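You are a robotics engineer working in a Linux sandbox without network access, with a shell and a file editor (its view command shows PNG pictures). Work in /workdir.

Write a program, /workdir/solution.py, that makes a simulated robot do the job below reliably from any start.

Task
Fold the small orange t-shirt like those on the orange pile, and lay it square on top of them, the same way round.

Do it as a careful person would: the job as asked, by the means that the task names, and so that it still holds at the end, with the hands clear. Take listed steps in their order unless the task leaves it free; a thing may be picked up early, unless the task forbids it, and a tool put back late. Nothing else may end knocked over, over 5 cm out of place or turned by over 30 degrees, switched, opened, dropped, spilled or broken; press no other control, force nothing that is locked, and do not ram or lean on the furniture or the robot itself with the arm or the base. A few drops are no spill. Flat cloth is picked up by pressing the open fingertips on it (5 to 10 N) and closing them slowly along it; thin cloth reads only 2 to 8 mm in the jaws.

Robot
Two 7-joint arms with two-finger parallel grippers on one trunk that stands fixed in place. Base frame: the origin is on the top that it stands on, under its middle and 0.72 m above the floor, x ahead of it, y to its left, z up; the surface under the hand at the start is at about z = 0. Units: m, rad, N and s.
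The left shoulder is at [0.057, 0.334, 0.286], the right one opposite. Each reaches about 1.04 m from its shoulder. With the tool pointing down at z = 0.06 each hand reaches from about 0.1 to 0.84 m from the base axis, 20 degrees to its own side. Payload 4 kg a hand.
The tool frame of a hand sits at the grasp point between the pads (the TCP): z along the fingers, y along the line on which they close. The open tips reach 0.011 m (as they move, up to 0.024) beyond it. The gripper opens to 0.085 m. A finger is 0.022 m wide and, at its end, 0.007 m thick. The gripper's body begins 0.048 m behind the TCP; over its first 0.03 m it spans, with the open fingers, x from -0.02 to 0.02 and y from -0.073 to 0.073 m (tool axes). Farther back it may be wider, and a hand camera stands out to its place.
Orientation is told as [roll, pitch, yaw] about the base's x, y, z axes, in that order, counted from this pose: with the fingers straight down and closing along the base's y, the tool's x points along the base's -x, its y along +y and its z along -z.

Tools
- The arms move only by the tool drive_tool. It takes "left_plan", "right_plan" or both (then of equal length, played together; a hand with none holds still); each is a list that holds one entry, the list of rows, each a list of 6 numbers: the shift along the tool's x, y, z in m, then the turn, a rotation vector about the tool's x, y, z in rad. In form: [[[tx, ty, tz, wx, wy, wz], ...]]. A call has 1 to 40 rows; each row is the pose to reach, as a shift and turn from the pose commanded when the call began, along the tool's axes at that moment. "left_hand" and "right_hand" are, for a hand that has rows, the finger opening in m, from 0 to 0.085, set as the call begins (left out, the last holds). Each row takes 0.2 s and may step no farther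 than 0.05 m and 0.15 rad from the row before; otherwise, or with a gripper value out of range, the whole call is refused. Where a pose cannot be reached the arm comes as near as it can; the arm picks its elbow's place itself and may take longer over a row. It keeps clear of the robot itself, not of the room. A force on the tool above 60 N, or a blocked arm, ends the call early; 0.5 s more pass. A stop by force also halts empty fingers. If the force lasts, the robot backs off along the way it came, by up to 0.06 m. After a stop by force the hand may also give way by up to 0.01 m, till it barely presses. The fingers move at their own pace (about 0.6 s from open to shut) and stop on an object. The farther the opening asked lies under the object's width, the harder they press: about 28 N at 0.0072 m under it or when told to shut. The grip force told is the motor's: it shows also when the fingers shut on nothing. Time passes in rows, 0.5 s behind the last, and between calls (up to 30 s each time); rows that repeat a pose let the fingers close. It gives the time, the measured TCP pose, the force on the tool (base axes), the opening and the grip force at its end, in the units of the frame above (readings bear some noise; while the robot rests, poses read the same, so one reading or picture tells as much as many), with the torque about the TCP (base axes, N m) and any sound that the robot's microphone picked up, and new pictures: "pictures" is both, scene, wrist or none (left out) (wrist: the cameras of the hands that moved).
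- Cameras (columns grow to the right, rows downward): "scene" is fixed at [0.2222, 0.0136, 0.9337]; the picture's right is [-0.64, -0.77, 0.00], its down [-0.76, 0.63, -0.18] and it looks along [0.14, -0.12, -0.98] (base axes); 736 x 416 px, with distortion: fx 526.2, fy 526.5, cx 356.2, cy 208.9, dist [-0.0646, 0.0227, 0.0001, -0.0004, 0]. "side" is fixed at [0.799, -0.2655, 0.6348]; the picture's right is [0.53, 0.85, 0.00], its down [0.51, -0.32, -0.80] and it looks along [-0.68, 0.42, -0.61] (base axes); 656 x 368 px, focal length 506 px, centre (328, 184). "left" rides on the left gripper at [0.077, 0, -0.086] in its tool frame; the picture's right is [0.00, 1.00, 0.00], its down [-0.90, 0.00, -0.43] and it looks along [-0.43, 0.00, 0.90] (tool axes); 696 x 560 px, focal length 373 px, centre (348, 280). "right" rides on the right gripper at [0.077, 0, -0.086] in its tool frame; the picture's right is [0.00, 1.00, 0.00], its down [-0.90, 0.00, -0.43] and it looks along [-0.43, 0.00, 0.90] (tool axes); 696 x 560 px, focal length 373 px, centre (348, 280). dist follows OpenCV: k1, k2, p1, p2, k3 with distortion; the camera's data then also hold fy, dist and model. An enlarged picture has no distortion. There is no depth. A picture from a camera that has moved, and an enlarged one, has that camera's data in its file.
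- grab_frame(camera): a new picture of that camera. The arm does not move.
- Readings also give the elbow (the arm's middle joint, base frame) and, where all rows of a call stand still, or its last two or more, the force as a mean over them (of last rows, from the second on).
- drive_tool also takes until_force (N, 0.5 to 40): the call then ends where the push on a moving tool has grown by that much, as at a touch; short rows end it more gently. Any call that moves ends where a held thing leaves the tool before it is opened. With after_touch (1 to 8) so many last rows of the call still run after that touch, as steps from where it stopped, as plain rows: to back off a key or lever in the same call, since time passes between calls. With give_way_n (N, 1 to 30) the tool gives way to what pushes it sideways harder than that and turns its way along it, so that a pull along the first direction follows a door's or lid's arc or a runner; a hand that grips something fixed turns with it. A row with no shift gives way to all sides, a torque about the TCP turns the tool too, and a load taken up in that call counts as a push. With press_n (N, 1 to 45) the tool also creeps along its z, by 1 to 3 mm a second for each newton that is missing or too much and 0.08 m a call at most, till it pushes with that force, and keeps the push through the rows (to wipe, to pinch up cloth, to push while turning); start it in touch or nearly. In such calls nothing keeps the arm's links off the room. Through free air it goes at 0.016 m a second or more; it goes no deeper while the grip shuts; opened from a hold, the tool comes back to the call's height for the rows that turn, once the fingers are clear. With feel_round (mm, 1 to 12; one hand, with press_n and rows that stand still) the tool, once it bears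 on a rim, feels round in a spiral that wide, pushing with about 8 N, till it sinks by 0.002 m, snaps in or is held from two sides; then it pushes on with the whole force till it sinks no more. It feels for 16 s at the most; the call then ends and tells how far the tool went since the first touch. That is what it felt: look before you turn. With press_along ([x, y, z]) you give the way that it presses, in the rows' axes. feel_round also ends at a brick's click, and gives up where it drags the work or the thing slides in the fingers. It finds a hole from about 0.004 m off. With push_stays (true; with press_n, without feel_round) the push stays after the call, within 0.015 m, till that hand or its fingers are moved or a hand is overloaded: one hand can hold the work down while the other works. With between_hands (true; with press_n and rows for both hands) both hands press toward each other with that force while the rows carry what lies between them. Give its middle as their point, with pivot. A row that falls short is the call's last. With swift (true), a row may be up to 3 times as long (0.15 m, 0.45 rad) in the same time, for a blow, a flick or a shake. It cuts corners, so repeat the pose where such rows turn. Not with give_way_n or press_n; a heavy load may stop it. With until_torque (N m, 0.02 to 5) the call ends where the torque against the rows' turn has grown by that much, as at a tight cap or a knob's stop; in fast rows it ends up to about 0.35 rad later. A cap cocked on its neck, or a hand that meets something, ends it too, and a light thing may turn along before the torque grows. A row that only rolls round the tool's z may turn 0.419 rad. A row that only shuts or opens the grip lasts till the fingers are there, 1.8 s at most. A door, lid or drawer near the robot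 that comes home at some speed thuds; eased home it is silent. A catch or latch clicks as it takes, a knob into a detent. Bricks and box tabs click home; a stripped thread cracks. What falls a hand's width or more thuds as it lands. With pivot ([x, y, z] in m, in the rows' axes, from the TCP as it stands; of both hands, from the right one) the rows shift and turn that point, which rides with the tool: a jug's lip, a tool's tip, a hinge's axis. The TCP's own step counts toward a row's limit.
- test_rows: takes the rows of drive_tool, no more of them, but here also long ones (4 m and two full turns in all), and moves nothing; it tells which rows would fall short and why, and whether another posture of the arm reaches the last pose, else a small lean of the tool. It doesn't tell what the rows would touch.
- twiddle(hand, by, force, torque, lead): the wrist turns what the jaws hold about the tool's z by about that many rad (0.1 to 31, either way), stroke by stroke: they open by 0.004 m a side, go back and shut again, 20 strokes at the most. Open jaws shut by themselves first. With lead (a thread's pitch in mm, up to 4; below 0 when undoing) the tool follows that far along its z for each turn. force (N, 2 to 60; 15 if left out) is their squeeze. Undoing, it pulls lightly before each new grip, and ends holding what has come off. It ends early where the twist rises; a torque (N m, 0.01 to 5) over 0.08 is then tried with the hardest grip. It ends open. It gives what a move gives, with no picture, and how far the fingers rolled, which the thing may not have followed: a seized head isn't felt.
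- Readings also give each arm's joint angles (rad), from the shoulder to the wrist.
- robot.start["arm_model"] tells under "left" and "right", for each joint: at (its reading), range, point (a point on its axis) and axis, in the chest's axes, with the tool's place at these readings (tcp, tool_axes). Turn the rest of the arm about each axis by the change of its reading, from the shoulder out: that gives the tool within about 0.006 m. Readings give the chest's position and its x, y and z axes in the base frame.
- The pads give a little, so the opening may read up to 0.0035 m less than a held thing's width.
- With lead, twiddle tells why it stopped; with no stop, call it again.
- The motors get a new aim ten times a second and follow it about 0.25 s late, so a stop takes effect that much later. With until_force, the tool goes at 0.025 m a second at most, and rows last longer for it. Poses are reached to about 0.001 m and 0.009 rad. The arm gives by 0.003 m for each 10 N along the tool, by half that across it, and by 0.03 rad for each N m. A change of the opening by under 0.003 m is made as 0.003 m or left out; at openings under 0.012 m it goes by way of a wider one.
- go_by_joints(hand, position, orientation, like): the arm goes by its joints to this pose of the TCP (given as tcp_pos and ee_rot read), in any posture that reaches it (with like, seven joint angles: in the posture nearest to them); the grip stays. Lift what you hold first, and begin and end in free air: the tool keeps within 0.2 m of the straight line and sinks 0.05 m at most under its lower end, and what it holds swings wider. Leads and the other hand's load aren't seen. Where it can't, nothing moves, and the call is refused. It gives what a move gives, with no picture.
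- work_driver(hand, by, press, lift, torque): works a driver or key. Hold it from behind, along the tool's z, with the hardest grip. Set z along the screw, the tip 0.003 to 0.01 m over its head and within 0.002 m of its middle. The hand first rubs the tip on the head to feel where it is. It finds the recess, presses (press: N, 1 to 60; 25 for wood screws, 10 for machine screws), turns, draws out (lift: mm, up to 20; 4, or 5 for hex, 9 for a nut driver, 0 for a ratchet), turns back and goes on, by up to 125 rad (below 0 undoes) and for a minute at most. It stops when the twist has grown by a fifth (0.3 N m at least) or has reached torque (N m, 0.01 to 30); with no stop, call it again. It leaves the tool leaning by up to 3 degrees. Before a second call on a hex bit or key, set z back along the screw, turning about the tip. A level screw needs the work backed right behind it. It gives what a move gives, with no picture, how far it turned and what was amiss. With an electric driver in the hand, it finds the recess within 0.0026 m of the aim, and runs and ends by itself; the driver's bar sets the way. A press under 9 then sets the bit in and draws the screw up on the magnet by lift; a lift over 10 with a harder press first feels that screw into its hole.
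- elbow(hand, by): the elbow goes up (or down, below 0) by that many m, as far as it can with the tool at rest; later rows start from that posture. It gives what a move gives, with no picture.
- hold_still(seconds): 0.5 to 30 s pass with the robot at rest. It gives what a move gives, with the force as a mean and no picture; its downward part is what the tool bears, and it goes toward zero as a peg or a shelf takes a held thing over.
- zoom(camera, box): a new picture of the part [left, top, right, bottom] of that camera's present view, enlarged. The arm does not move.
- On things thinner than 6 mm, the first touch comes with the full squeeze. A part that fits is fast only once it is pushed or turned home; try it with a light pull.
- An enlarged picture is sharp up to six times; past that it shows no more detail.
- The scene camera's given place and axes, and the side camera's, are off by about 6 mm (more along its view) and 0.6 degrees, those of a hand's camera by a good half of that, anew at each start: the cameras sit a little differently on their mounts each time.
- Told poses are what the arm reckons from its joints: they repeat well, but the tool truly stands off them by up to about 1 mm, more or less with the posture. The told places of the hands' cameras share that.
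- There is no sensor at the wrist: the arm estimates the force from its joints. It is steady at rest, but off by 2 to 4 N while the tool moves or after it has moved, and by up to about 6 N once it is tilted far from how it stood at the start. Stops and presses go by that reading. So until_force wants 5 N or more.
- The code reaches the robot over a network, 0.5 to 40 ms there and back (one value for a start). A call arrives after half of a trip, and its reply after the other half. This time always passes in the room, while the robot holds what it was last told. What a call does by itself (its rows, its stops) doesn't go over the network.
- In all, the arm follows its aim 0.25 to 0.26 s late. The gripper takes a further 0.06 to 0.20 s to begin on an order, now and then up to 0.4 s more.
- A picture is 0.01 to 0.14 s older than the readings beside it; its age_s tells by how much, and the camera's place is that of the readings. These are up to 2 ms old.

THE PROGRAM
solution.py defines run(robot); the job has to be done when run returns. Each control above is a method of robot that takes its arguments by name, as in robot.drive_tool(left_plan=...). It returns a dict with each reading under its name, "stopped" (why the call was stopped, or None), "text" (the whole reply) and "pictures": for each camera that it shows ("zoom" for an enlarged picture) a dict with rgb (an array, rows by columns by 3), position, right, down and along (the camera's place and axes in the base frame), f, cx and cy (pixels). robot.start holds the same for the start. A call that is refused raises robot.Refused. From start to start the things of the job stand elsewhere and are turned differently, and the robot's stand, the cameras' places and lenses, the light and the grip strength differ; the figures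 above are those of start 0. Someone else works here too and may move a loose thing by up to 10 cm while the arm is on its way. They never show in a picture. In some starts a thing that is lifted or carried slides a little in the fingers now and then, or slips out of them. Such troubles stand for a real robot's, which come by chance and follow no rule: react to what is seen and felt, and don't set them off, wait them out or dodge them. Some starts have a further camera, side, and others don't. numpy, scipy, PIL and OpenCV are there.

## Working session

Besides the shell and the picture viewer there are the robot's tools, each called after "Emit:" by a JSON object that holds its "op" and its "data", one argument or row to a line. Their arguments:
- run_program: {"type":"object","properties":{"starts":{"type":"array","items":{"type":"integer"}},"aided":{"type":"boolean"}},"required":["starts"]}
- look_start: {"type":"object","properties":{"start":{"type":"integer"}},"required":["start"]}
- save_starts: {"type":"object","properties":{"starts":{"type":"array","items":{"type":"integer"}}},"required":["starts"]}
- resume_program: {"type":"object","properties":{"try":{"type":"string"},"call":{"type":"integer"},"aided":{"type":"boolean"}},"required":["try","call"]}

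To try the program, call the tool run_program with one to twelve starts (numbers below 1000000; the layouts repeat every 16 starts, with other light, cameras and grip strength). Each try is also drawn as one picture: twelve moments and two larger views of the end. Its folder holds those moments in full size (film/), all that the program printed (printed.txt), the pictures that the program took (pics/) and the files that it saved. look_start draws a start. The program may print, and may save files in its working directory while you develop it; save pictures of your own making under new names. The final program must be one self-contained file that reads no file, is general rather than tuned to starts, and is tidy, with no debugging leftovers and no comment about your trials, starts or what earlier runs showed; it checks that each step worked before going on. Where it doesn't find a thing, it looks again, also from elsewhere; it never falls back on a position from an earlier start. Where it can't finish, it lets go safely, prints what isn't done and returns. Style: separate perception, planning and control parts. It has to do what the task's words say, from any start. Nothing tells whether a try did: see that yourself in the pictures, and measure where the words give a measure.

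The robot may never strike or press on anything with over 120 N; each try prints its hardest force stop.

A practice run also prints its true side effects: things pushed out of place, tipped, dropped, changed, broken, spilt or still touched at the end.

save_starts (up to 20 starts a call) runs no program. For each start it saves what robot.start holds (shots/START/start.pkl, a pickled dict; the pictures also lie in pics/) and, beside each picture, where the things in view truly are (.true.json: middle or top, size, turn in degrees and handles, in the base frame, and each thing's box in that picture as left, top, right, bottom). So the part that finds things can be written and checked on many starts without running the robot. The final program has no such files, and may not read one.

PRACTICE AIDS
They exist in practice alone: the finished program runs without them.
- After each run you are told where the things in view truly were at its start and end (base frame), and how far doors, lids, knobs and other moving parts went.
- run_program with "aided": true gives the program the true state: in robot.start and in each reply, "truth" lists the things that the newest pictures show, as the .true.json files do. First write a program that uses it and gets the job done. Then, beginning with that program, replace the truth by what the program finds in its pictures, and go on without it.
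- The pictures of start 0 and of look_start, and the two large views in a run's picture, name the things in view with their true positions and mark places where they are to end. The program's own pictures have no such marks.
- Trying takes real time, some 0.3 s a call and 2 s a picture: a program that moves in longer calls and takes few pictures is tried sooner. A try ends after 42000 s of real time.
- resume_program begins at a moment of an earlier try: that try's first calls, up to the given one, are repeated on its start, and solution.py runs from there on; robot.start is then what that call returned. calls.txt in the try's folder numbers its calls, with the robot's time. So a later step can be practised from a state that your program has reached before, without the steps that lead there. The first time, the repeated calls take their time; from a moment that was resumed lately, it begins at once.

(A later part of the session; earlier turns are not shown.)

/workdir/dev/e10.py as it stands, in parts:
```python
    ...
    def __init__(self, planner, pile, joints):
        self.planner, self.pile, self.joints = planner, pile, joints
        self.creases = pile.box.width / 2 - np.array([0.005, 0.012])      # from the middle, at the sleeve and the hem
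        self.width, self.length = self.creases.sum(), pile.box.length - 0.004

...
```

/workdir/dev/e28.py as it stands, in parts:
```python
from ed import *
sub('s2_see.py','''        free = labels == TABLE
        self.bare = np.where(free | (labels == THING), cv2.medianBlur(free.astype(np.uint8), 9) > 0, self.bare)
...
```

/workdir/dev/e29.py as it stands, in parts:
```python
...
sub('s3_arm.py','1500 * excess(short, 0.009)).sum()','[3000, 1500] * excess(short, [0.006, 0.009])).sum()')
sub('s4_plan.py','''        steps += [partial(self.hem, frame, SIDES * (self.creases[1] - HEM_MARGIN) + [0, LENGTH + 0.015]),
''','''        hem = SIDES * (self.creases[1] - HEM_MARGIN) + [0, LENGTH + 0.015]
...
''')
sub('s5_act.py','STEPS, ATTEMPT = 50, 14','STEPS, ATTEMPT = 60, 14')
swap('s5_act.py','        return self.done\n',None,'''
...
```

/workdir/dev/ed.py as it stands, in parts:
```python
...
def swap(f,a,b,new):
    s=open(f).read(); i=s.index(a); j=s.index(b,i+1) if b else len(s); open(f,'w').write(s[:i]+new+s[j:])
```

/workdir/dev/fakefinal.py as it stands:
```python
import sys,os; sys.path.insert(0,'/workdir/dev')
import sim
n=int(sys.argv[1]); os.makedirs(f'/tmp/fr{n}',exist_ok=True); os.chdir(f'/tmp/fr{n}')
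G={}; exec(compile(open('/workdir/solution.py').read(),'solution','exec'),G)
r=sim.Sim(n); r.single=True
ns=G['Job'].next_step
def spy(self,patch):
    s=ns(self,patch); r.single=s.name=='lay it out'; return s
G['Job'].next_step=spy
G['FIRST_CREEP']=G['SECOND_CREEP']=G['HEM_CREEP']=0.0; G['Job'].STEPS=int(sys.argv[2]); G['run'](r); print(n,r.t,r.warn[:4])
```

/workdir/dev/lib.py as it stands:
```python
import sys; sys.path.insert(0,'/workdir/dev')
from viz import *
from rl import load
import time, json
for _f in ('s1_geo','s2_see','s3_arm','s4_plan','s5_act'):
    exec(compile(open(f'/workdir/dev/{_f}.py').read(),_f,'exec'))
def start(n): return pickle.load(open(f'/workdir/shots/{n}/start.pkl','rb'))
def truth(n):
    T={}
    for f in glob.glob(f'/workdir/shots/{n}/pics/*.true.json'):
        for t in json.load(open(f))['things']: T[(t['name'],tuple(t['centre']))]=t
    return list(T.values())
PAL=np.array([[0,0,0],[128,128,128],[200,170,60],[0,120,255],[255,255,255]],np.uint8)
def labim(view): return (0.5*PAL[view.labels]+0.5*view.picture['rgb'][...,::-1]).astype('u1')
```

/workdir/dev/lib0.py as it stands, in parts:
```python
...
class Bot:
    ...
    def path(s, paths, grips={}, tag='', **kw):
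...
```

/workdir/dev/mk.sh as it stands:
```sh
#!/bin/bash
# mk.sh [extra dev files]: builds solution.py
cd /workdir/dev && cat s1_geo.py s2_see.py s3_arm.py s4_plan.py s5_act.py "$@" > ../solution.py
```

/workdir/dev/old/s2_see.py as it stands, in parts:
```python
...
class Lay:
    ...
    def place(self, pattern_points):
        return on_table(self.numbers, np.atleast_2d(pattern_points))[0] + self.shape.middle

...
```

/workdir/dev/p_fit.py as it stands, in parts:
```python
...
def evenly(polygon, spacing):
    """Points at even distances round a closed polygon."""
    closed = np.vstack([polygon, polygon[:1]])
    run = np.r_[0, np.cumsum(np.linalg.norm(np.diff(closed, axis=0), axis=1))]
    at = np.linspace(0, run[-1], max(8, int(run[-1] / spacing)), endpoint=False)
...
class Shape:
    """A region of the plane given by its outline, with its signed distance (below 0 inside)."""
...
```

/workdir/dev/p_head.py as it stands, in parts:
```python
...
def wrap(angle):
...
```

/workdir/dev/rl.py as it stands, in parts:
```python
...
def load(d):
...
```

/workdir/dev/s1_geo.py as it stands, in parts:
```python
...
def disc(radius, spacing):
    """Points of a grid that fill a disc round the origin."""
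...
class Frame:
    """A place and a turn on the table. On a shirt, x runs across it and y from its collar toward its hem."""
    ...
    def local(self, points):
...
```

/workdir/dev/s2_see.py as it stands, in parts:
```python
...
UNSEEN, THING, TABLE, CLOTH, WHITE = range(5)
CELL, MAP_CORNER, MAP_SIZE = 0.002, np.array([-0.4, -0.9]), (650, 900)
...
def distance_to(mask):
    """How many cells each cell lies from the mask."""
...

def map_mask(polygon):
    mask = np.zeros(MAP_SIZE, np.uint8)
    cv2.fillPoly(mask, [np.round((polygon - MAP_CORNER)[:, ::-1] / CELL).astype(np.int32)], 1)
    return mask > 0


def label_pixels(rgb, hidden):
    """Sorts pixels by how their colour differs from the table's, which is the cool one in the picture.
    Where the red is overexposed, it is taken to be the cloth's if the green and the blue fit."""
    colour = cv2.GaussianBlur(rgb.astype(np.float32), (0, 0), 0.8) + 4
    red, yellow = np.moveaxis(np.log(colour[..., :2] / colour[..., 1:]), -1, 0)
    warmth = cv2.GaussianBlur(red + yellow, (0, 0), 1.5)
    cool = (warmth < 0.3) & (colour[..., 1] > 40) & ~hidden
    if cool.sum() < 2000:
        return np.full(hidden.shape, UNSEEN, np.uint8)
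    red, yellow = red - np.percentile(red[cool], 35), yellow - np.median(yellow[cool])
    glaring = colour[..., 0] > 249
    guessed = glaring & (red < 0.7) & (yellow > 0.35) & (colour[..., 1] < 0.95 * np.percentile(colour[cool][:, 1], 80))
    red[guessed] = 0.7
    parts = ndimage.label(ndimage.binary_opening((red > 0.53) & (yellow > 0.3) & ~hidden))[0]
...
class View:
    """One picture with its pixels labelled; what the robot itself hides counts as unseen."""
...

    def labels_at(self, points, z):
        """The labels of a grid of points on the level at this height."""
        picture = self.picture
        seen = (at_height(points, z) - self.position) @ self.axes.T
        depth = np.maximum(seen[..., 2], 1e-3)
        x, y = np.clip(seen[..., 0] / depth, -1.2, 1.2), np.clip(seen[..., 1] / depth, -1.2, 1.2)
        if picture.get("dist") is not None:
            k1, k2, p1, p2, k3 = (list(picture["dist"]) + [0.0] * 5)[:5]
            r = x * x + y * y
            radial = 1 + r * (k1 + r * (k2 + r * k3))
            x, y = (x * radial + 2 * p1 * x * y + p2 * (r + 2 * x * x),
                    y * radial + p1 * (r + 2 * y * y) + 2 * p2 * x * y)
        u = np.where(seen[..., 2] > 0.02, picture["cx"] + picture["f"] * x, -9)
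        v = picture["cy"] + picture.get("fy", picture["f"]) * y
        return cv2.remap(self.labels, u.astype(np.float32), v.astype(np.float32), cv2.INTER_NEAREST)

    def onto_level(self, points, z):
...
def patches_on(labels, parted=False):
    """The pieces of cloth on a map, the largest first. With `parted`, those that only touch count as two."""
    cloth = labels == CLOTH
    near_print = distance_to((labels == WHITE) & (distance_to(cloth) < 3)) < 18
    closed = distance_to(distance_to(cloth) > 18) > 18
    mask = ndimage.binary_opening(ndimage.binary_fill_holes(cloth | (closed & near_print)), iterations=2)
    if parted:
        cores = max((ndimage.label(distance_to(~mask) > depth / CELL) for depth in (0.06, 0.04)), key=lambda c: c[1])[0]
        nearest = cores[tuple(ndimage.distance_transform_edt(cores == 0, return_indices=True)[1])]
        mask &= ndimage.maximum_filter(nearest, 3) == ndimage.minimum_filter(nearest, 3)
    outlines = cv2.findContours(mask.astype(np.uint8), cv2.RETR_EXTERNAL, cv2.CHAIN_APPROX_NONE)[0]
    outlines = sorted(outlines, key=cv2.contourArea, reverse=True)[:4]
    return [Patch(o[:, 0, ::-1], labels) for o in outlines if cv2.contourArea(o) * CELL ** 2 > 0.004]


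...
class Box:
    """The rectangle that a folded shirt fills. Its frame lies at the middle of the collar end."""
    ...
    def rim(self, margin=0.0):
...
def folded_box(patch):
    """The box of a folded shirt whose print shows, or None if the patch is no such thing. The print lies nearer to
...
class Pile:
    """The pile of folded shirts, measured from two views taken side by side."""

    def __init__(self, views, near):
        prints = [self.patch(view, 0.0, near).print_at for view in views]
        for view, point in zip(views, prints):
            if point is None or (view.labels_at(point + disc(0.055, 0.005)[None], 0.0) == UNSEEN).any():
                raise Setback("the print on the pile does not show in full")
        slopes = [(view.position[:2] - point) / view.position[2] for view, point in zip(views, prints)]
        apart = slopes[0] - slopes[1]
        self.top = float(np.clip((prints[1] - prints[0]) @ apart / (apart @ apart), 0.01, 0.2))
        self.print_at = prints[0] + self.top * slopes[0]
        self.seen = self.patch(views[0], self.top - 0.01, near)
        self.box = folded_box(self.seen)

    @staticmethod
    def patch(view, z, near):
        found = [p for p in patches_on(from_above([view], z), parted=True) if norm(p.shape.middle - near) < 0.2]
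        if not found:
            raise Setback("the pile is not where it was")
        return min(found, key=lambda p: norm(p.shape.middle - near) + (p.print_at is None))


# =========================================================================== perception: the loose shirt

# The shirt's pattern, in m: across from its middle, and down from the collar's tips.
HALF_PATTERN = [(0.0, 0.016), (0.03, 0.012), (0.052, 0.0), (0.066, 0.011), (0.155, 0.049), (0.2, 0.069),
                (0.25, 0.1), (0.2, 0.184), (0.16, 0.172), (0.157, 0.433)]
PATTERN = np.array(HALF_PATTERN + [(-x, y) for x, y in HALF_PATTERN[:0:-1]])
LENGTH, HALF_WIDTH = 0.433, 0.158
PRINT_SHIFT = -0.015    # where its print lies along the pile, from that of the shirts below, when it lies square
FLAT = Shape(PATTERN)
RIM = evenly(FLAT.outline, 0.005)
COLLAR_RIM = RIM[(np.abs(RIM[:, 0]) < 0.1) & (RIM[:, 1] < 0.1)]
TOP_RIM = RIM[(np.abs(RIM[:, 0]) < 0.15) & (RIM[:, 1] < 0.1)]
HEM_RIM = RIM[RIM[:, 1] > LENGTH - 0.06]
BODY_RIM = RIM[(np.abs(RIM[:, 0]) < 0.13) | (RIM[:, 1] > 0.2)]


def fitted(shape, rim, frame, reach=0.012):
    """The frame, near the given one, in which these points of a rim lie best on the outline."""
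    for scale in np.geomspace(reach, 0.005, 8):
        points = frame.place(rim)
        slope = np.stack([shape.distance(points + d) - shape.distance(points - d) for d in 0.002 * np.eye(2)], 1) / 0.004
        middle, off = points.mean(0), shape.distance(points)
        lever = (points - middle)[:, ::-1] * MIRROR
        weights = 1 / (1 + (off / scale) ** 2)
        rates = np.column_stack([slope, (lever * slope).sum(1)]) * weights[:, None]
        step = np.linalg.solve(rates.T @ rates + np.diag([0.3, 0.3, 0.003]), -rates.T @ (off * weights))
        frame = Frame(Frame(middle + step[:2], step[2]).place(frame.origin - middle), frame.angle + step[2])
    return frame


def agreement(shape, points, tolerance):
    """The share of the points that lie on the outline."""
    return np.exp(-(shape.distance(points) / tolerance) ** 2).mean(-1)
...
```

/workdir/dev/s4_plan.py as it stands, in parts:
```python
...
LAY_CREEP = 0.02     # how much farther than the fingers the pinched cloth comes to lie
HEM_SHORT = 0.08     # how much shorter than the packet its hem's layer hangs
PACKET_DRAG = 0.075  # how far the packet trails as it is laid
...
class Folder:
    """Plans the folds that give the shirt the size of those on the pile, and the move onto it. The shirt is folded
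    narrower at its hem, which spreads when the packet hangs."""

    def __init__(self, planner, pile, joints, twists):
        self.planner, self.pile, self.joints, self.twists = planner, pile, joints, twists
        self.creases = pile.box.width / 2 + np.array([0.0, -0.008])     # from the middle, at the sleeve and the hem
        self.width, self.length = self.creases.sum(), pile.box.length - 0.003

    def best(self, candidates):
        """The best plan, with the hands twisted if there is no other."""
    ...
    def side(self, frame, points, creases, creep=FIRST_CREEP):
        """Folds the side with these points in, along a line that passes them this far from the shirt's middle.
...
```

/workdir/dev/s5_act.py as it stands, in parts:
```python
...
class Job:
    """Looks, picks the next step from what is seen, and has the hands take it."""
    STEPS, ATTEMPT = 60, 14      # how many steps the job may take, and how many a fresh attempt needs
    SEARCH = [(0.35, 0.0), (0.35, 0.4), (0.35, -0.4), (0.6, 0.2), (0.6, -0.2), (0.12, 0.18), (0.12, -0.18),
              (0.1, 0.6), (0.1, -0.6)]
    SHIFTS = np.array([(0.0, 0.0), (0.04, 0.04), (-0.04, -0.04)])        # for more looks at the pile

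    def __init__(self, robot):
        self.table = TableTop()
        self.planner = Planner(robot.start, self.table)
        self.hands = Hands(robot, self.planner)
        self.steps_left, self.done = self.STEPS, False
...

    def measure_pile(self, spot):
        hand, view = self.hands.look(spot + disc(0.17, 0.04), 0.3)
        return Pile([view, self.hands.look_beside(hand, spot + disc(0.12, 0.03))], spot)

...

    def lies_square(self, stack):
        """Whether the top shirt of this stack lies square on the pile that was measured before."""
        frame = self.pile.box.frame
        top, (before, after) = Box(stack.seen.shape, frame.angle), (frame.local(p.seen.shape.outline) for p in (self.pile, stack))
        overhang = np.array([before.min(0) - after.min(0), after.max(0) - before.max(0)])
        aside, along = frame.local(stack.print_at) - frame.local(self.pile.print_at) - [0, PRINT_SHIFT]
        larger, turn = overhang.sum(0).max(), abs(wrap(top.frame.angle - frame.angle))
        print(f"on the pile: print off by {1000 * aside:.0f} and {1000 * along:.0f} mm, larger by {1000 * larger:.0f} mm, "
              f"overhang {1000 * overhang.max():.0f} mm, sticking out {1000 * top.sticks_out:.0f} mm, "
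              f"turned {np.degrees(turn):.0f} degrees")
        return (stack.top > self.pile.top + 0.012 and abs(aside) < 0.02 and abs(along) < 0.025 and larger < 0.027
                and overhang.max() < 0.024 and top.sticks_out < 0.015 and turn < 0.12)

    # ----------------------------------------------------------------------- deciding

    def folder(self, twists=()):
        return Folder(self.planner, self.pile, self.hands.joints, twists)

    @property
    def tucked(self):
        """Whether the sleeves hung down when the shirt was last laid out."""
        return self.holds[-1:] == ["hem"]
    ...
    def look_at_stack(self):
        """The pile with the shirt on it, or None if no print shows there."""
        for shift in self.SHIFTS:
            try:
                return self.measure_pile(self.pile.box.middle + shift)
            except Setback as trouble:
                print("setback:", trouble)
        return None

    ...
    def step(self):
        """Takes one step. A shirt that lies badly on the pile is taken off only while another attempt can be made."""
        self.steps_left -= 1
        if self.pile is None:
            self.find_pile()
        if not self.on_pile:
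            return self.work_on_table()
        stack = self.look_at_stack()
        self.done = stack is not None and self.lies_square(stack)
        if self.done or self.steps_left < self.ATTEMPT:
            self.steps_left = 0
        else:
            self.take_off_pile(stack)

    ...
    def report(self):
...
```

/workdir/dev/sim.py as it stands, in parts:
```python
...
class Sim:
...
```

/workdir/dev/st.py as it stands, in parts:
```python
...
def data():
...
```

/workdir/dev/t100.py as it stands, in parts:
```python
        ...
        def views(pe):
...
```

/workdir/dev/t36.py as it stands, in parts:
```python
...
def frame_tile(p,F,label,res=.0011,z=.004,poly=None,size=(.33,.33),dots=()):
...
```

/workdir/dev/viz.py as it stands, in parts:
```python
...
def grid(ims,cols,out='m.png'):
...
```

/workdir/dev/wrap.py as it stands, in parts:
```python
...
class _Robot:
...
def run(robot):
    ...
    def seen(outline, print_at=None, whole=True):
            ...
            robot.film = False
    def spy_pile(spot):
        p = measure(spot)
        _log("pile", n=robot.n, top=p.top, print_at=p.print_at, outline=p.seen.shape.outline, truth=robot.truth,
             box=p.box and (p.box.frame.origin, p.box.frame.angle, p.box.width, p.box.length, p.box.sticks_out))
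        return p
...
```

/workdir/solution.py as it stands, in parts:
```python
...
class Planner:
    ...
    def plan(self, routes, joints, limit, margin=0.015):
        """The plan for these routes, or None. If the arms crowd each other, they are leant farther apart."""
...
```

View /workdir/m.png

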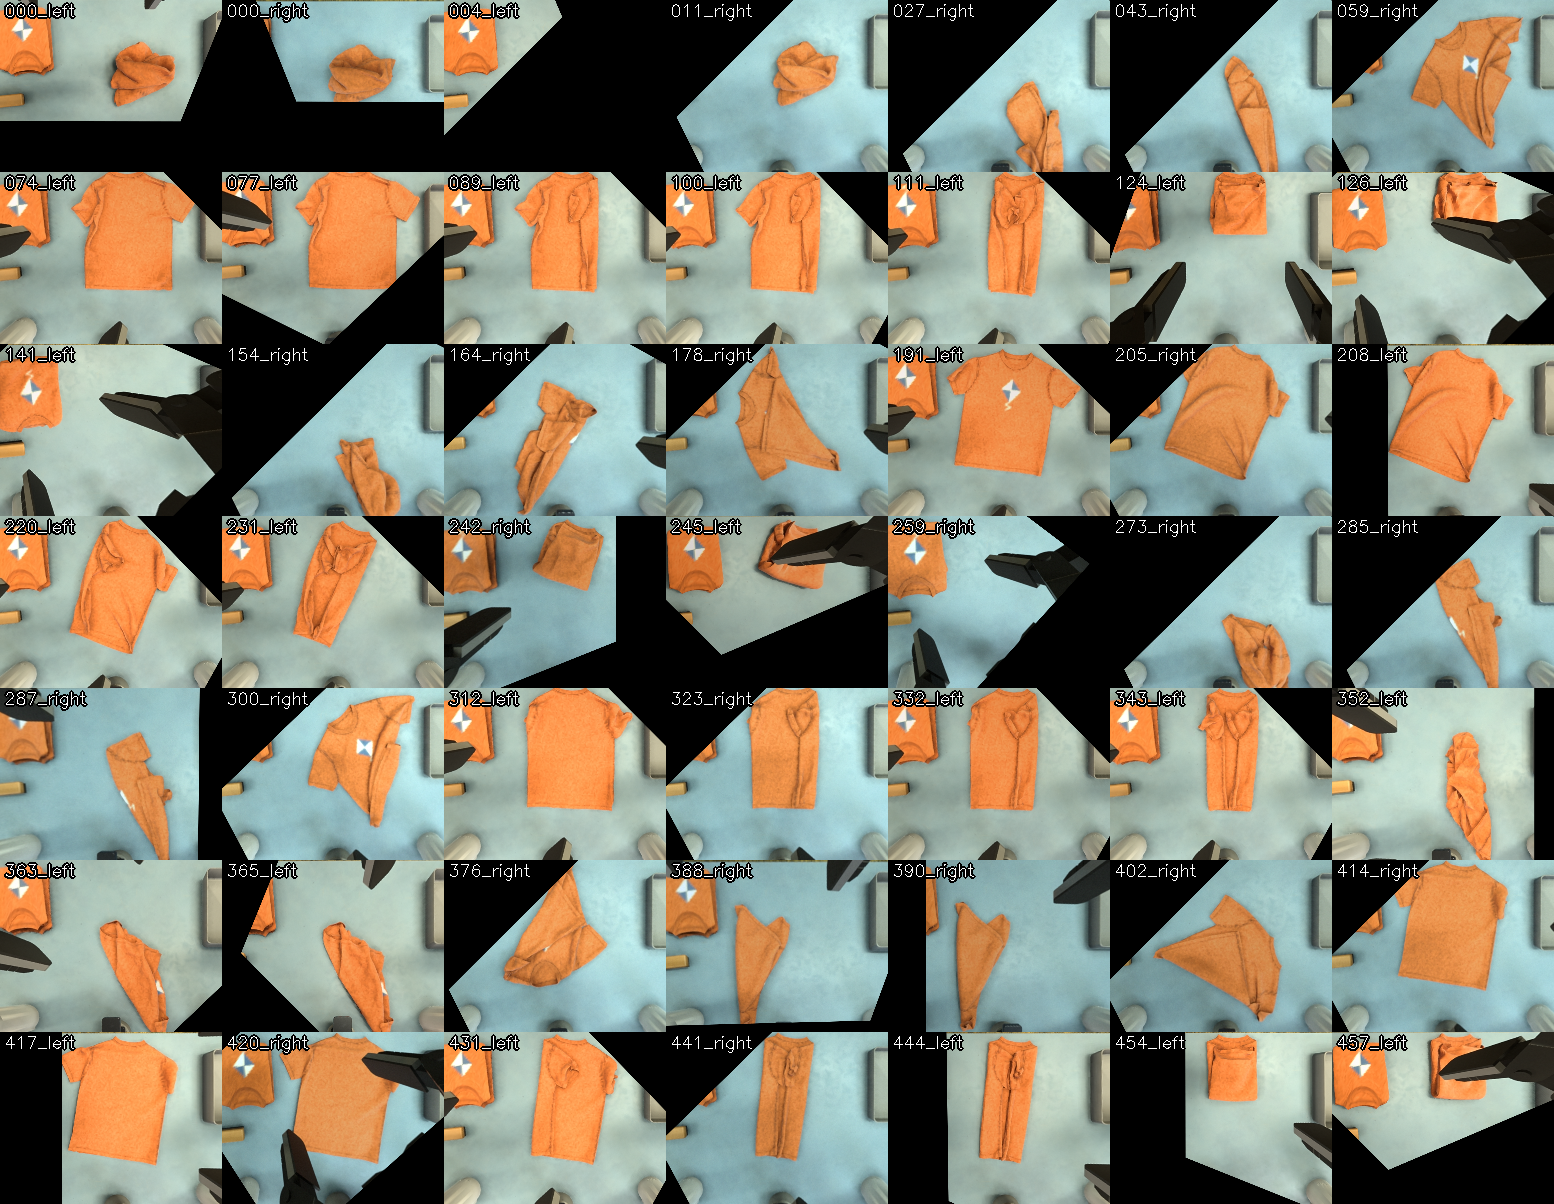

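```bash
cd /workdir/dev; export OMP_NUM_THREADS=1 OPENBLAS_NUM_THREADS=1; cat ed.py
cat > e30.py <<'E'
def sub(f,a,b):
    s=open(f).read(); assert s.count(a)==1,(f,a,s.count(a)); open(f,'w').write(s.replace(a,b))
f='s2_see.py'
sub(f,'''def map_mask(polygon):''','''def blurred(picture, width):
    return cv2.GaussianBlur(picture, (0, 0), width)


def map_mask(polygon):''')
sub(f,'cv2.GaussianBlur(rgb.astype(np.float32), (0, 0), 0.8) + 4','blurred(rgb.astype(np.float32), 0.8) + 4')
sub(f,'cv2.GaussianBlur(red + yellow, (0, 0), 1.5)','blurred(red + yellow, 1.5)')
sub(f,'''    def labels_at(self, points, z):
        """The labels of a grid of points on the level at this height."""
''','''    def pixels(self, points, z):
        """The columns and rows at which a grid of points on the level at this height shows."""
''')
sub(f,'''        return cv2.remap(self.labels, u.astype(np.float32), v.astype(np.float32), cv2.INTER_NEAREST)
''','''        return u.astype(np.float32), v.astype(np.float32)

    def labels_at(self, points, z):
        return cv2.remap(self.labels, *self.pixels(points, z), cv2.INTER_NEAREST)

    def grain(self):
        """The cloth's fine pattern at an even contrast; 0 where no plain cloth shows."""
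        light = np.log(self.picture["rgb"].sum(2, dtype=np.float32) + 10)
        fine = (blurred(light, 0.8) - blurred(light, 3)) * (distance_to(self.labels != CLOTH) > 5)
        return fine / np.sqrt(blurred(fine ** 2, 3.5) + 1e-6)
''')
sub(f,'''    """The pile of folded shirts, measured from two views taken side by side."""

    def __init__(self, views, near):
''','''    """The pile of folded shirts, measured from two views taken side by side. `bed` is the height at which its top
    shirt lies, if that is known."""

    def __init__(self, views, near, bed=None):
''')
sub(f,'''        self.seen = self.patch(views[0], self.top - 0.01, near)
        self.box = folded_box(self.seen)
''','''        self.seen = self.patch(views[0], self.top - 0.01 if bed is None else (self.top + bed) / 2, near)
        self.box, self.views = folded_box(self.seen), views
''')
sub(f,'''(p.print_at is None))

''','''(p.print_at is None))

    def ruck(self, box):
        """How much its top rises within 2 cm where it is most uneven, inside this box and below the collar.
        The heights are those at which the cloth's grain matches in the two views."""
        across, along = np.arange(0.025, box.width - 0.025, 0.001), np.arange(0.07, box.length - 0.025, 0.001)
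        points = box.frame.place(np.stack(np.meshgrid(across - box.width / 2, along), -1))
        levels, grains = self.top + np.arange(-0.03, 0.03, 0.001), [view.grain() for view in self.views]
        match = np.array([blurred(np.multiply(*[cv2.remap(grain, *view.pixels(points, z), cv2.INTER_LINEAR)
                                                for view, grain in zip(self.views, grains)]), 6) for z in levels])
        heights, sure = levels[match.argmax(0)], ndimage.binary_erosion(match.max(0) > 0.35, iterations=2)
        rise = (ndimage.maximum_filter(np.where(sure, heights, 0), 20)
                - ndimage.minimum_filter(np.where(sure, heights, 1), 20))
        return np.percentile(rise[sure], 95) if sure.mean() > 0.3 else 0.0


# By how much, in m, a shirt may miss lying neatly on the pile.
TOLERANCES = {"print aside": 0.02, "print along": 0.025, "oversize": 0.025, "overhang": 0.024, "sticking out": 0.016,
              "skew": 0.025, "ruck": 0.015}
PRINT_SHIFT = -0.015    # where its print lies along the pile, from that of the shirts below, when it lies square


def misfits(pile, stack):
    """By how much the top shirt of a stack misses lying neatly on the pile that was measured before."""
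    frame = pile.box.frame
    top = Box(stack.seen.shape, frame.angle)
    before, after = (frame.local(evenly(p.seen.shape.outline, 0.002)) for p in (pile, stack))
    overhang = np.array([before.min(0) - after.min(0), after.max(0) - before.max(0)])
    aside, along = frame.local(stack.print_at) - frame.local(pile.print_at) - [0, PRINT_SHIFT]
    sides = after[(after[:, 1] > 0.04) & (after[:, 1] < pile.box.length - 0.025), 0]
    steps = [np.ptp(np.percentile(np.abs(side), [20, 100])) for side in (sides[sides < 0], sides[sides > 0]) if len(side)]
    return dict(zip(TOLERANCES, (abs(aside), abs(along), overhang.sum(0).max(), overhang.max(), max([top.sticks_out] + steps),
                                 top.length * abs(wrap(top.frame.angle - frame.angle)), stack.ruck(pile.box))))

''')
sub(f,'''LENGTH, HALF_WIDTH = 0.433, 0.158
PRINT_SHIFT = -0.015    # where its print lies along the pile, from that of the shirts below, when it lies square
''','''LENGTH, HALF_WIDTH = 0.433, 0.158
''')
E
python e30.py
cat > t109.py <<'E'
from st import *
A=[]
for o in data():
    if o['name']=='022/1298.34': o['pile'].seen.shape.outline=o['pile'].box.rim(.002)
    s=Pile(o['av'],o['near'],o['pile'].top); t=time.time(); m=misfits(o['pile'],s); w=max(m,key=lambda k:m[k]/TOLERANCES[k])
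    A.append((o['name'],m)); print(o['name'].ljust(13),' '.join('%3.0f'%(1000*v) for v in m.values()),'%.2f'%(m[w]/TOLERANCES[w]),w,'h %.0f'%(1000*(s.top-o['pile'].top)))
pickle.dump(A,open('/tmp/mis.pkl','wb')); print(list(TOLERANCES),time.time()-t)
E
python t109.py
```

```text
def sub(f,*pairs):
    s=open(f).read()
    for a,b in zip(pairs[::2],pairs[1::2]):
        assert s.count(a)==1,(f,a,s.count(a)); s=s.replace(a,b)
    open(f,'w').write(s)
def swap(f,a,b,new):
    s=open(f).read(); i=s.index(a); j=s.index(b,i+1) if b else len(s); open(f,'w').write(s[:i]+new+s[j:])
018/1003.9     18   5  30  21  15   1  10 1.18 oversize h 25
018/1005.8      6   6  32  23  10   1  10 1.29 oversize h 29
018/1008.11     1   7  23  19  17  19   7 1.07 sticking out h 33
018/1011.18     0   5  13   8   5   2  32 2.13 ruck h 31
018/1015.7     14   6  22  15  10   6  12 0.87 oversize h 37
018/1017.10    13   2  23  14  14   1  11 0.92 oversize h 30
018/1018.7      2   3  26  18  16   3   9 1.03 oversize h 34
018/1022.14    10   3  24  17   8   5   9 0.95 oversize h 24
018/1023.7     12   3  23  30  20   5   9 1.27 sticking out h 34
018/1025.11 AttributeError("'NoneType' object has no attribute 'width'")
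018/1026.7      2   5  13   9   6   4   7 0.50 oversize h 34
019/1105.16     6   8  14  10   5   2  10 0.67 ruck h 37
019/1106.14     8   8  20  15   7   9   9 0.79 oversize h 37
019/1108.11     8   7  12   7  11   1   7 0.68 sticking out h 38
019/1110.16     1  10  10  13  12   9   8 0.74 sticking out h 29
019/1112.15    12   3  21  13   7   4  12 0.83 oversize h 41
019/1116.17     5   2  24  15  14   5   7 0.95 oversize h 31
019/1117.10     7   4  19  12  17  11  13 1.04 sticking out h 43
019/1117.20    16  13   9  10   4   6  13 0.87 ruck h 42
019/1118.10    10  11  10   8   6   7   7 0.48 print aside h 35
019/1119.15     2   9  26  21  11   5   9 1.03 oversize h 36
021/1104.12     9   5   6  10  12   3   9 0.78 sticking out h 34
021/1203.9     13   6   7   5   8   1   8 0.67 print aside h 37
021/1207.15    12   1  14  10   7   2  12 0.80 ruck h 35
021/1209.8     17   8  38  24  16   7   9 1.54 oversize h 30
021/1209.27     3   9  11  12   9   4   7 0.57 sticking out h 33
021/1210.7     10   6   6  13   9   9   7 0.56 sticking out h 32
021/1211.17     7   9  22  17   5   4   8 0.89 oversize h 37
021/1215.7      7   9  18  20  14   6  17 1.13 ruck h 34
021/1215.21     9   7  20  20  11   1  11 0.82 overhang h 27
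021/1221.10 Setback('the print on the pile does not show in full')
021/1221.25 Setback('the print on the pile does not show in full')
021/1231.7      5   1  11  14   9   3  12 0.80 ruck h 32
021/1237.18     5  12  24  24  18  18   8 1.12 sticking out h 29
021/1253.8      5  15   3  14   7   8   0 0.58 print along h 68
022/1297.9      6  24  11  14   4   2  10 0.95 print along h 35
022/1298.34     9  11  15  16  10   8   8 0.67 overhang h 35
022/1300.10    11   4  11  10  12   3   7 0.78 sticking out h 36
022/1301.9      4   1  14  14   6   3   9 0.60 ruck h 36
022/1302.8      9   4  13   9  13   5   7 0.81 sticking out h 34
022/1304.9      7   8  16  11   9   3   8 0.63 oversize h 34
022/1305.8      1   6  15  11  14   5  12 0.86 sticking out h 30
022/1308.11     4   1  17  14   5   5   8 0.68 oversize h 34
022/1309.13     7   4   6   7   8   6   8 0.53 ruck h 45
022/1310.7      2   3  14  17  23   0  11 1.43 sticking out h 27
022/1317.8      3   0   6   5   5   1   9 0.60 ruck h 40
022/1333.9      8   4   4   6   7  13  13 0.87 ruck h 45
023/2000.44     1   5  13   8   8   1   8 0.54 oversize h 44
023/2002.38     6   4  11   7   8   3  10 0.67 ruck h 41
023/2003.55    15   7  29  26  13   3   8 1.16 oversize h 33
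023/2003.93     5   5  21  12  14  15   8 0.88 sticking out h 34
023/2005.56     0  15  14  16  18  16   7 1.11 sticking out h 34
023/2006.32    11   5  18  13   6   1   8 0.71 oversize h 36
023/2007.34     1  15  10  14   6   2   7 0.61 print along h 37
023/2008.41     4  14  28  16  13   2   7 1.11 oversize h 30
023/2010.34     9  22  41  27  25   6  12 1.64 oversize h 23
023/2010.63     7   6  42  31  12   1   8 1.68 oversize h 36
023/2010.119    2   7  16   9  48   3   9 3.02 sticking out h 44
023/2011.56     4   4  10   6  10   0   7 0.63 sticking out h 34
023/2012.34     8   3  23  12   6   4   9 0.93 oversize h 27
023/2013.36     2   0  16  12  10   6   7 0.65 oversize h 34
023/2015.42     8   5  17  21   7   0  20 1.33 ruck h 38
['print aside', 'print along', 'oversize', 'overhang', 'sticking out', 'skew', 'ruck'] 0.12676501274108887
```

```bash
cd /workdir/dev; export OMP_NUM_THREADS=1 OPENBLAS_NUM_THREADS=1
cat > t110.py <<'E'
from st import *
import copy
K=[]
for o in data():
    if o['name']=='022/1298.34': continue
    K.append((o['name'],o['pile'],Pile(o['av'],o['near'],o['pile'].top)))
def pack(p): return dict(top=p.top,print_at=p.print_at,outline=p.seen.shape.outline,views=[(v.picture,v.labels) for v in p.views],box=p.box and p.box.frame.angle)
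pickle.dump([(n,pack(a),pack(b)) for n,a,b in K],open('/tmp/k.pkl','wb'))
E
python t110.py >/dev/null
cat >> st.py <<'E'
import types
def unpack(d):
    p=Pile.__new__(Pile); p.top,p.print_at=d['top'],d['print_at']; p.seen=types.SimpleNamespace(shape=Shape(d['outline'])); p.box=d['box'] is not None and Box(p.seen.shape,d['box']); p.views=[]
    for pic,l in d['views']:
        v=View.__new__(View); v.picture,v.labels,v.position=pic,l,np.array(pic['position'],float); v.axes=np.array([pic[k] for k in('right','down','along')],float); p.views.append(v)
    return p
def kept(): return [(n,unpack(a),unpack(b)) for n,a,b in pickle.load(open('/tmp/k.pkl','rb'))]
E
cat > t111.py <<'E'
from st import *
A=[]; ims=[]
for n,p,s in kept():
    F=p.box.frame; b,a=(F.local(evenly(q.seen.shape.outline,.002)) for q in(p,s))
    if n[:3]>='021' and n!='021/1253.8': A.append(np.r_[np.ptp(b,axis=0),np.ptp(a,axis=0),b.min(0)-a.min(0),a.max(0)-b.max(0),p.box.length,p.box.width])
    if n in('023/2010.119','022/1310.7','018/1011.18','023/2015.42'):
        im=frame_tile({**s.views[0].picture,'jpg':cv2.imencode('.png',np.ascontiguousarray(s.views[0].picture['rgb'][...,::-1]))[1]},Frame(p.box.middle,F.angle),n,.0009,(p.top+s.top)/2,a-[0,p.box.length/2]); ims.append(im)
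        box=p.box; across, along = np.arange(0.025, box.width - 0.025, 0.001), np.arange(0.07, box.length - 0.025, 0.001)
        points = box.frame.place(np.stack(np.meshgrid(across - box.width / 2, along), -1))
        levels, grains = s.top + np.arange(-0.03, 0.03, 0.001), [view.grain() for view in s.views]
        match = np.array([blurred(np.multiply(*[cv2.remap(grain, *view.pixels(points, z), cv2.INTER_LINEAR) for view, grain in zip(s.views, grains)]), 6) for z in levels])
        h=cv2.applyColorMap((match.argmax(0)*4).astype('u1'),cv2.COLORMAP_TURBO); h[match.max(0)<.35]=0; ims.append(cv2.resize(h[:,::-1],im.shape[1::-1],interpolation=0))
A=1000*np.array(A); print('pile ext, stack ext, ov min, ov max, box',A.mean(0).round(1),A.std(0).round(1),np.median(A,0).round(1),sep='\n'); grid(ims,4,'/workdir/m.png')
E
python t111.py
```

```text
pile ext, stack ext, ov min, ov max, box
[185.5 224.1 197.3 236.    6.8   9.3   5.    2.6 221.7 179.1]
[ 1.2  2.3 11.5  5.6  9.6  5.8  7.   5.2  1.7  1.8]
[185.5 223.8 197.7 235.    5.4   9.4   4.6   1.4 221.  180. ]
```

View /workdir/m.png

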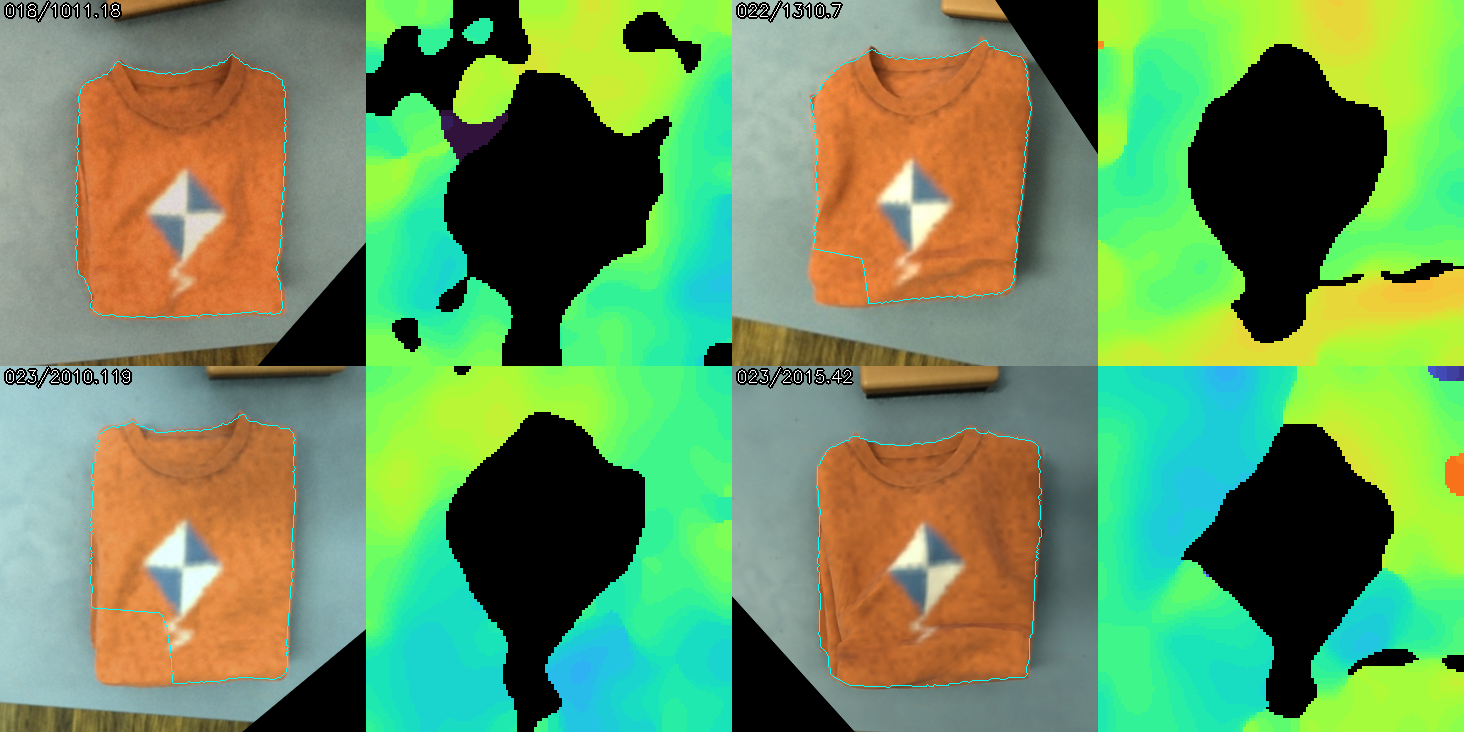

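```bash
cd /workdir/dev; export OMP_NUM_THREADS=1 OPENBLAS_NUM_THREADS=1
cat > e31.py <<'E'
from ed import *
sub('s2_see.py',
'''        cores = max((ndimage.label(distance_to(~mask) > depth / CELL) for depth in (0.06, 0.04)), key=lambda c: c[1])[0]
''','''        cores = [ndimage.label(distance_to(distance_to(~mask) > depth / CELL) < 3) for depth in (0.06, 0.04)]
        cores = max(cores, key=lambda found: found[1])[0]
''',
'''        heights, sure = levels[match.argmax(0)], ndimage.binary_erosion(match.max(0) > 0.35, iterations=2)
''','''        heights = levels[match.argmax(0)]
        sure = ndimage.binary_erosion((match.max(0) > 0.35) & (np.abs(heights - np.median(heights)) < 0.02), iterations=2)
''',
'"sticking out": 0.016','"sticking out": 0.015')
sub('s4_plan.py',
'HEM_SHORT = 0.08     #','HEM_SHORT = 0.074    #',
'''    """Plans the folds that give the shirt the size of those on the pile, and the move onto it. The shirt is folded
    narrower at its hem, which spreads when the packet hangs."""''','''    """Plans the folds that give the shirt the size of those on the pile, and the move onto it. The shirt is folded
    a little smaller, most of all at its hem, since it spreads when the packet hangs."""''',
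'''np.array([0.0, -0.008])     # from''','''- np.array([0.002, 0.008])    # from''',
'pile.box.width / 2 + - np','pile.box.width / 2 - np',
'pile.box.length - 0.003','pile.box.length - 0.006')
f='s5_act.py'
swap(f,'    def lies_square(self, stack):','    # ----------------------------------------------------------------------- deciding','''    def untidiness(self, stack):
        """The worst misfit of the shirt on this stack, as a share of what is tolerated."""
        if stack is None or stack.top < self.pile.top + 0.012:
            return np.inf
        found = misfits(self.pile, stack)
        print("on the pile, in mm:", ", ".join(f"{name} {1000 * size:.0f}" for name, size in found.items()))
        return max(size / TOLERANCES[name] for name, size in found.items())

''')
sub(f,'''    STEPS, ATTEMPT = 60, 14      # how many steps the job may take, and how many a fresh attempt needs
''','''    STEPS, ATTEMPT = 70, 22      # how many steps the job may take, and how many a fresh attempt may need
    CLOSE_CALL = 0.9             # the share of a tolerance above which a fresh attempt is worth its while
''',
'''    def measure_pile(self, spot):''','''    def measure_pile(self, spot, bed=None):''',
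'''disc(0.12, 0.03))], spot)''','''disc(0.12, 0.03))], spot, bed)''',
'''self.measure_pile(self.pile.box.middle + shift)''','''self.measure_pile(self.pile.box.middle + shift, self.pile.top)''',
'''        """Takes one step. A shirt that lies badly on the pile is taken off only while another attempt can be made."""''',
'''        """Takes one step. A shirt that lies badly on the pile is taken off only while another attempt can be made,
        and one that is barely neat enough only while two can."""''',
'''        self.done = stack is not None and self.lies_square(stack)
        if self.done or self.steps_left < self.ATTEMPT:
''','''        self.done = self.untidiness(stack) < (self.CLOSE_CALL if self.steps_left > 2 * self.ATTEMPT else 1.0)
        if self.done or self.steps_left < self.ATTEMPT:
''')
sub('wrap.py','def spy_pile(spot):\n        p = measure(spot)','def spy_pile(spot, bed=None):\n        p = measure(spot, bed)')
E
python e31.py; grep -n "self.creases = " s4_plan.py; python t109.py
```

```text
234:        self.creases = pile.box.width / 2 - np.array([0.002, 0.008])    # from the middle, at the sleeve and the hem
018/1003.9     18   5  30  21  15   1  10 1.18 oversize h 25
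018/1005.8      6   6  32  23  10   1  10 1.29 oversize h 29
018/1008.11     1   7  23  19  17  19   7 1.14 sticking out h 33
018/1011.18     0   5  13   8   5   2  10 0.67 ruck h 31
018/1015.7     14   6  22  15  10   6  12 0.87 oversize h 37
018/1017.10    13   2  23  14  14   1  11 0.92 oversize h 30
018/1018.7      2   3  26  18  16   3   9 1.04 sticking out h 34
018/1022.14    10   3  24  17   8   5   9 0.95 oversize h 24
018/1023.7     12   3  23  30  20   5   9 1.35 sticking out h 34
018/1025.11     2  12  23  15   9   4  14 0.93 ruck h 33
018/1026.7      2   5  13   9   6   4   7 0.50 oversize h 34
019/1105.16     6   8  14  10   5   2  10 0.67 ruck h 37
019/1106.14     8   8  20  15   7   9   9 0.79 oversize h 37
019/1108.11     8   7  12   7  11   1   7 0.73 sticking out h 38
019/1110.16     1  10  10  13  12   9   8 0.79 sticking out h 29
019/1112.15    12   3  21  13   7   4  11 0.83 oversize h 41
019/1116.17     5   2  24  15  14   5   7 0.95 sticking out h 31
019/1117.10     7   4  19  12  17  11  13 1.11 sticking out h 43
019/1117.20    16  13   9  10   4   6  12 0.80 ruck h 42
019/1118.10    10  11  10   8   6   7   7 0.48 print aside h 35
019/1119.15     2   9  26  21  11   5   9 1.03 oversize h 36
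021/1104.12     9   5   6  10  12   3   9 0.83 sticking out h 34
021/1203.9     13   6   7   5   8   1   8 0.67 print aside h 37
021/1207.15    12   1  14  10   7   2  12 0.80 ruck h 35
021/1209.8     17   8  38  24  16   7   9 1.54 oversize h 30
021/1209.27     3   9  11  12   9   4   7 0.61 sticking out h 33
021/1210.7     10   6   6  13   9   9   7 0.59 sticking out h 32
021/1211.17     7   9  22  17   5   4   7 0.89 oversize h 37
021/1215.7      7   9  18  20  14   6  17 1.13 ruck h 34
021/1215.21     9   7  20  20  11   1  11 0.82 overhang h 27
021/1221.10 Setback('the print on the pile does not show in full')
021/1221.25 Setback('the print on the pile does not show in full')
021/1231.7      5   1  11  14   9   3  10 0.67 ruck h 32
021/1237.18     5  12  24  24  18  18   8 1.20 sticking out h 29
021/1253.8      5  15   3  14   7   8   0 0.58 print along h 68
022/1297.9      6  24  11  14   4   2  10 0.95 print along h 35
022/1298.34     9  11  15  16  10   8   8 0.67 overhang h 35
022/1300.10    11   4  11  10  12   3   7 0.83 sticking out h 36
022/1301.9      4   1  14  14   6   3   8 0.58 oversize h 36
022/1302.8      9   4  13   9  13   5   7 0.87 sticking out h 34
022/1304.9      7   8  16  11   9   3   8 0.63 oversize h 34
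022/1305.8      1   6  15  11  14   5  12 0.91 sticking out h 30
022/1308.11     4   1  17  14   5   5   8 0.68 oversize h 34
022/1309.13     7   4   6   7   8   6   8 0.55 sticking out h 45
022/1310.7      2   3  15  17  13   1  11 0.87 sticking out h 27
022/1317.8      3   0   6   5   5   1   9 0.60 ruck h 40
022/1333.9      8   4   4   6   7  13  10 0.67 ruck h 45
023/2000.44     1   5  13   8   8   1   8 0.55 sticking out h 44
023/2002.38     6   4  11   7   8   3  10 0.67 ruck h 41
023/2003.55    15   7  29  26  13   3   8 1.16 oversize h 33
023/2003.93     5   5  21  12  14  15   8 0.94 sticking out h 34
023/2005.56     0  15  14  16  18  16   7 1.18 sticking out h 34
023/2006.32    11   5  18  13   6   1   8 0.71 oversize h 36
023/2007.34     1  15  10  14   6   2   7 0.61 print along h 37
023/2008.41     4  14  28  16  13   2   7 1.11 oversize h 30
023/2010.34     9  22  41  27  25   6  12 1.65 sticking out h 23
023/2010.63     7   6  42  31  12   1   8 1.68 oversize h 36
023/2010.119    2   7  17   9   6   1   9 0.69 oversize h 44
023/2011.56     4   4  10   6  10   0   7 0.67 sticking out h 34
023/2012.34     8   3  23  12   6   4   9 0.93 oversize h 27
023/2013.36     2   0  16  12  10   6   7 0.65 sticking out h 34
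023/2015.42     8   5  17  21   7   0  15 1.00 ruck h 38
['print aside', 'print along', 'oversize', 'overhang', 'sticking out', 'skew', 'ruck'] 0.11211609840393066
```

```bash
cd /workdir/dev; export OMP_NUM_THREADS=1 OPENBLAS_NUM_THREADS=1
sed -i 's/"ruck": 0.015}/"ruck": 0.014}/' s2_see.py; ./mk.sh
cat > t112.py <<'E'
"""Job.step at the end, on stored views"""
from st import *
import types
for o in data():
    if o['name'] not in('023/2000.44','023/2003.93','023/2005.56','023/2015.42'): continue
    for left in(60,40,10):
        j=Job.__new__(Job); j.pile=o['pile']; j.on_pile=True; j.steps_left=left; j.done=False; took=[]
        j.hands=types.SimpleNamespace(look=lambda *a:('left',o['av'][0]),look_beside=lambda *a:o['av'][1]); j.take_off_pile=took.append
        j.step(); print('  ',o['name'],left,'->',j.steps_left,'taken off' if took else j.report())
E
(time timeout 560 python fakefinal.py 2 14) > /tmp/b.txt 2>&1 &
python t112.py; wait; cat /tmp/b.txt
```

```text
021/1221.10 Setback('the print on the pile does not show in full')
021/1221.25 Setback('the print on the pile does not show in full')
on the pile, in mm: print aside 1, print along 5, oversize 13, overhang 8, sticking out 8, skew 1, ruck 8
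   023/2000.44 60 -> 0 done: the shirt lies folded and square on the pile
on the pile, in mm: print aside 1, print along 5, oversize 13, overhang 8, sticking out 8, skew 1, ruck 8
   023/2000.44 40 -> 0 done: the shirt lies folded and square on the pile
on the pile, in mm: print aside 1, print along 5, oversize 13, overhang 8, sticking out 8, skew 1, ruck 8
   023/2000.44 10 -> 0 done: the shirt lies folded and square on the pile
on the pile, in mm: print aside 5, print along 5, oversize 21, overhang 12, sticking out 14, skew 15, ruck 8
   023/2003.93 60 -> 59 taken off
on the pile, in mm: print aside 5, print along 5, oversize 21, overhang 12, sticking out 14, skew 15, ruck 8
   023/2003.93 40 -> 0 done: the shirt lies folded and square on the pile
on the pile, in mm: print aside 5, print along 5, oversize 21, overhang 12, sticking out 14, skew 15, ruck 8
   023/2003.93 10 -> 0 done: the shirt lies folded and square on the pile
on the pile, in mm: print aside 0, print along 15, oversize 14, overhang 16, sticking out 18, skew 16, ruck 7
   023/2005.56 60 -> 59 taken off
on the pile, in mm: print aside 0, print along 15, oversize 14, overhang 16, sticking out 18, skew 16, ruck 7
   023/2005.56 40 -> 39 taken off
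on the pile, in mm: print aside 0, print along 15, oversize 14, overhang 16, sticking out 18, skew 16, ruck 7
   023/2005.56 10 -> 0 not done: the shirt was not seen to lie neatly folded and square on the pile
on the pile, in mm: print aside 8, print along 5, oversize 17, overhang 21, sticking out 7, skew 0, ruck 15
   023/2015.42 60 -> 59 taken off
on the pile, in mm: print aside 8, print along 5, oversize 17, overhang 21, sticking out 7, skew 0, ruck 15
   023/2015.42 40 -> 39 taken off
on the pile, in mm: print aside 8, print along 5, oversize 17, overhang 21, sticking out 7, skew 0, ruck 15
   023/2015.42 10 -> 0 not done: the shirt was not seen to lie neatly folded and square on the pile
lay it out
lay it out
lay it out
lay it out
lay it out
lay it out
lay it out
lay it out
lay it out
fold a side in
fold a side in
fold the hem up
lay it out
lay it out
not done: the shirt is still on the table
2 528.5519099266405 []

real	1m58.687s
user	1m54.526s
sys	0m2.839s
```

```bash
cd /workdir/dev; export OMP_NUM_THREADS=1 OPENBLAS_NUM_THREADS=1
cat > fakefinal2.py <<'E'
import sys,os; sys.path.insert(0,'/workdir/dev')
import sim, numpy as np
n=int(sys.argv[1]); os.makedirs(f'/tmp/fr{n}',exist_ok=True); os.chdir(f'/tmp/fr{n}')
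G={}; exec(compile(open(sys.argv[3]).read(),'solution','exec'),G)
r=sim.Sim(n); r.single=True
ns=G['Job'].next_step; nf=G['Job'].next_fold
def spy(self,patch):
    s=ns(self,patch); r.single=s.name=='lay it out'; return s
def spf(self,patch):
    b=G['Box'](patch.shape,self.angle); s=nf(self,patch)
    print('   box %.3f x %.3f filled %.2f out %.3f pile %.3f x %.3f print'%(b.width,b.length,b.filled,b.sticks_out,self.pile.box.width,self.pile.box.length),patch.print_at,'->',s and (s.name,s.plan and round(s.plan.cost,1))); return s
G['Job'].next_step=spy; G['Job'].next_fold=spf
G['FIRST_CREEP']=G['SECOND_CREEP']=G['HEM_CREEP']=0.0; G['Job'].STEPS=int(sys.argv[2]); G['run'](r); print(n,r.t,r.warn[:4])
E
timeout 560 python fakefinal2.py 2 15 /workdir/solution.py > /tmp/a.txt 2>&1 &
timeout 560 python fakefinal2.py 2 15 /workdir/dev/old/b023/solution.py > /tmp/b.txt 2>&1; wait; uniq -c /tmp/a.txt; echo; uniq -c /tmp/b.txt
```

```text
      9 lay it out
      1 fold a side in
      1    box 0.253 x 0.427 filled 0.97 out 0.015 pile 0.194 x 0.232 print None -> ('fold a side in', np.float64(0.9))
      1 fold a side in
      1    box 0.189 x 0.432 filled 1.00 out 0.003 pile 0.194 x 0.232 print None -> ('fold the hem up', np.float64(2.6))
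      1 fold the hem up
      1    box 0.190 x 0.254 filled 1.00 out 0.002 pile 0.194 x 0.232 print None -> None
      3 lay it out
      1 not done: the shirt is still on the table
      1 2 566.3151049440553 []

      7 lay it out
      1 fold a side in
      1    box 0.244 x 0.429 filled 0.99 out 0.010 pile 0.194 x 0.232 print None -> ('fold a side in', np.float64(1.6))
      1 fold a side in
      1    box 0.233 x 0.428 filled 0.92 out 0.022 pile 0.194 x 0.232 print None -> ('fold a side in', np.float64(1.0))
      1 fold a side in
      1    box 0.220 x 0.429 filled 0.96 out 0.032 pile 0.194 x 0.232 print None -> None
      3 lay it out
      1 fold a side in
      1    box 0.275 x 0.428 filled 0.91 out 0.010 pile 0.194 x 0.232 print None -> ('fold a side in', np.float64(1.0))
      1 fold a side in
      1 not done: the shirt is still on the table
      1 2 572.6288749527511 ['collide -0.016', 'collide -0.005', 'collide -0.008']
```

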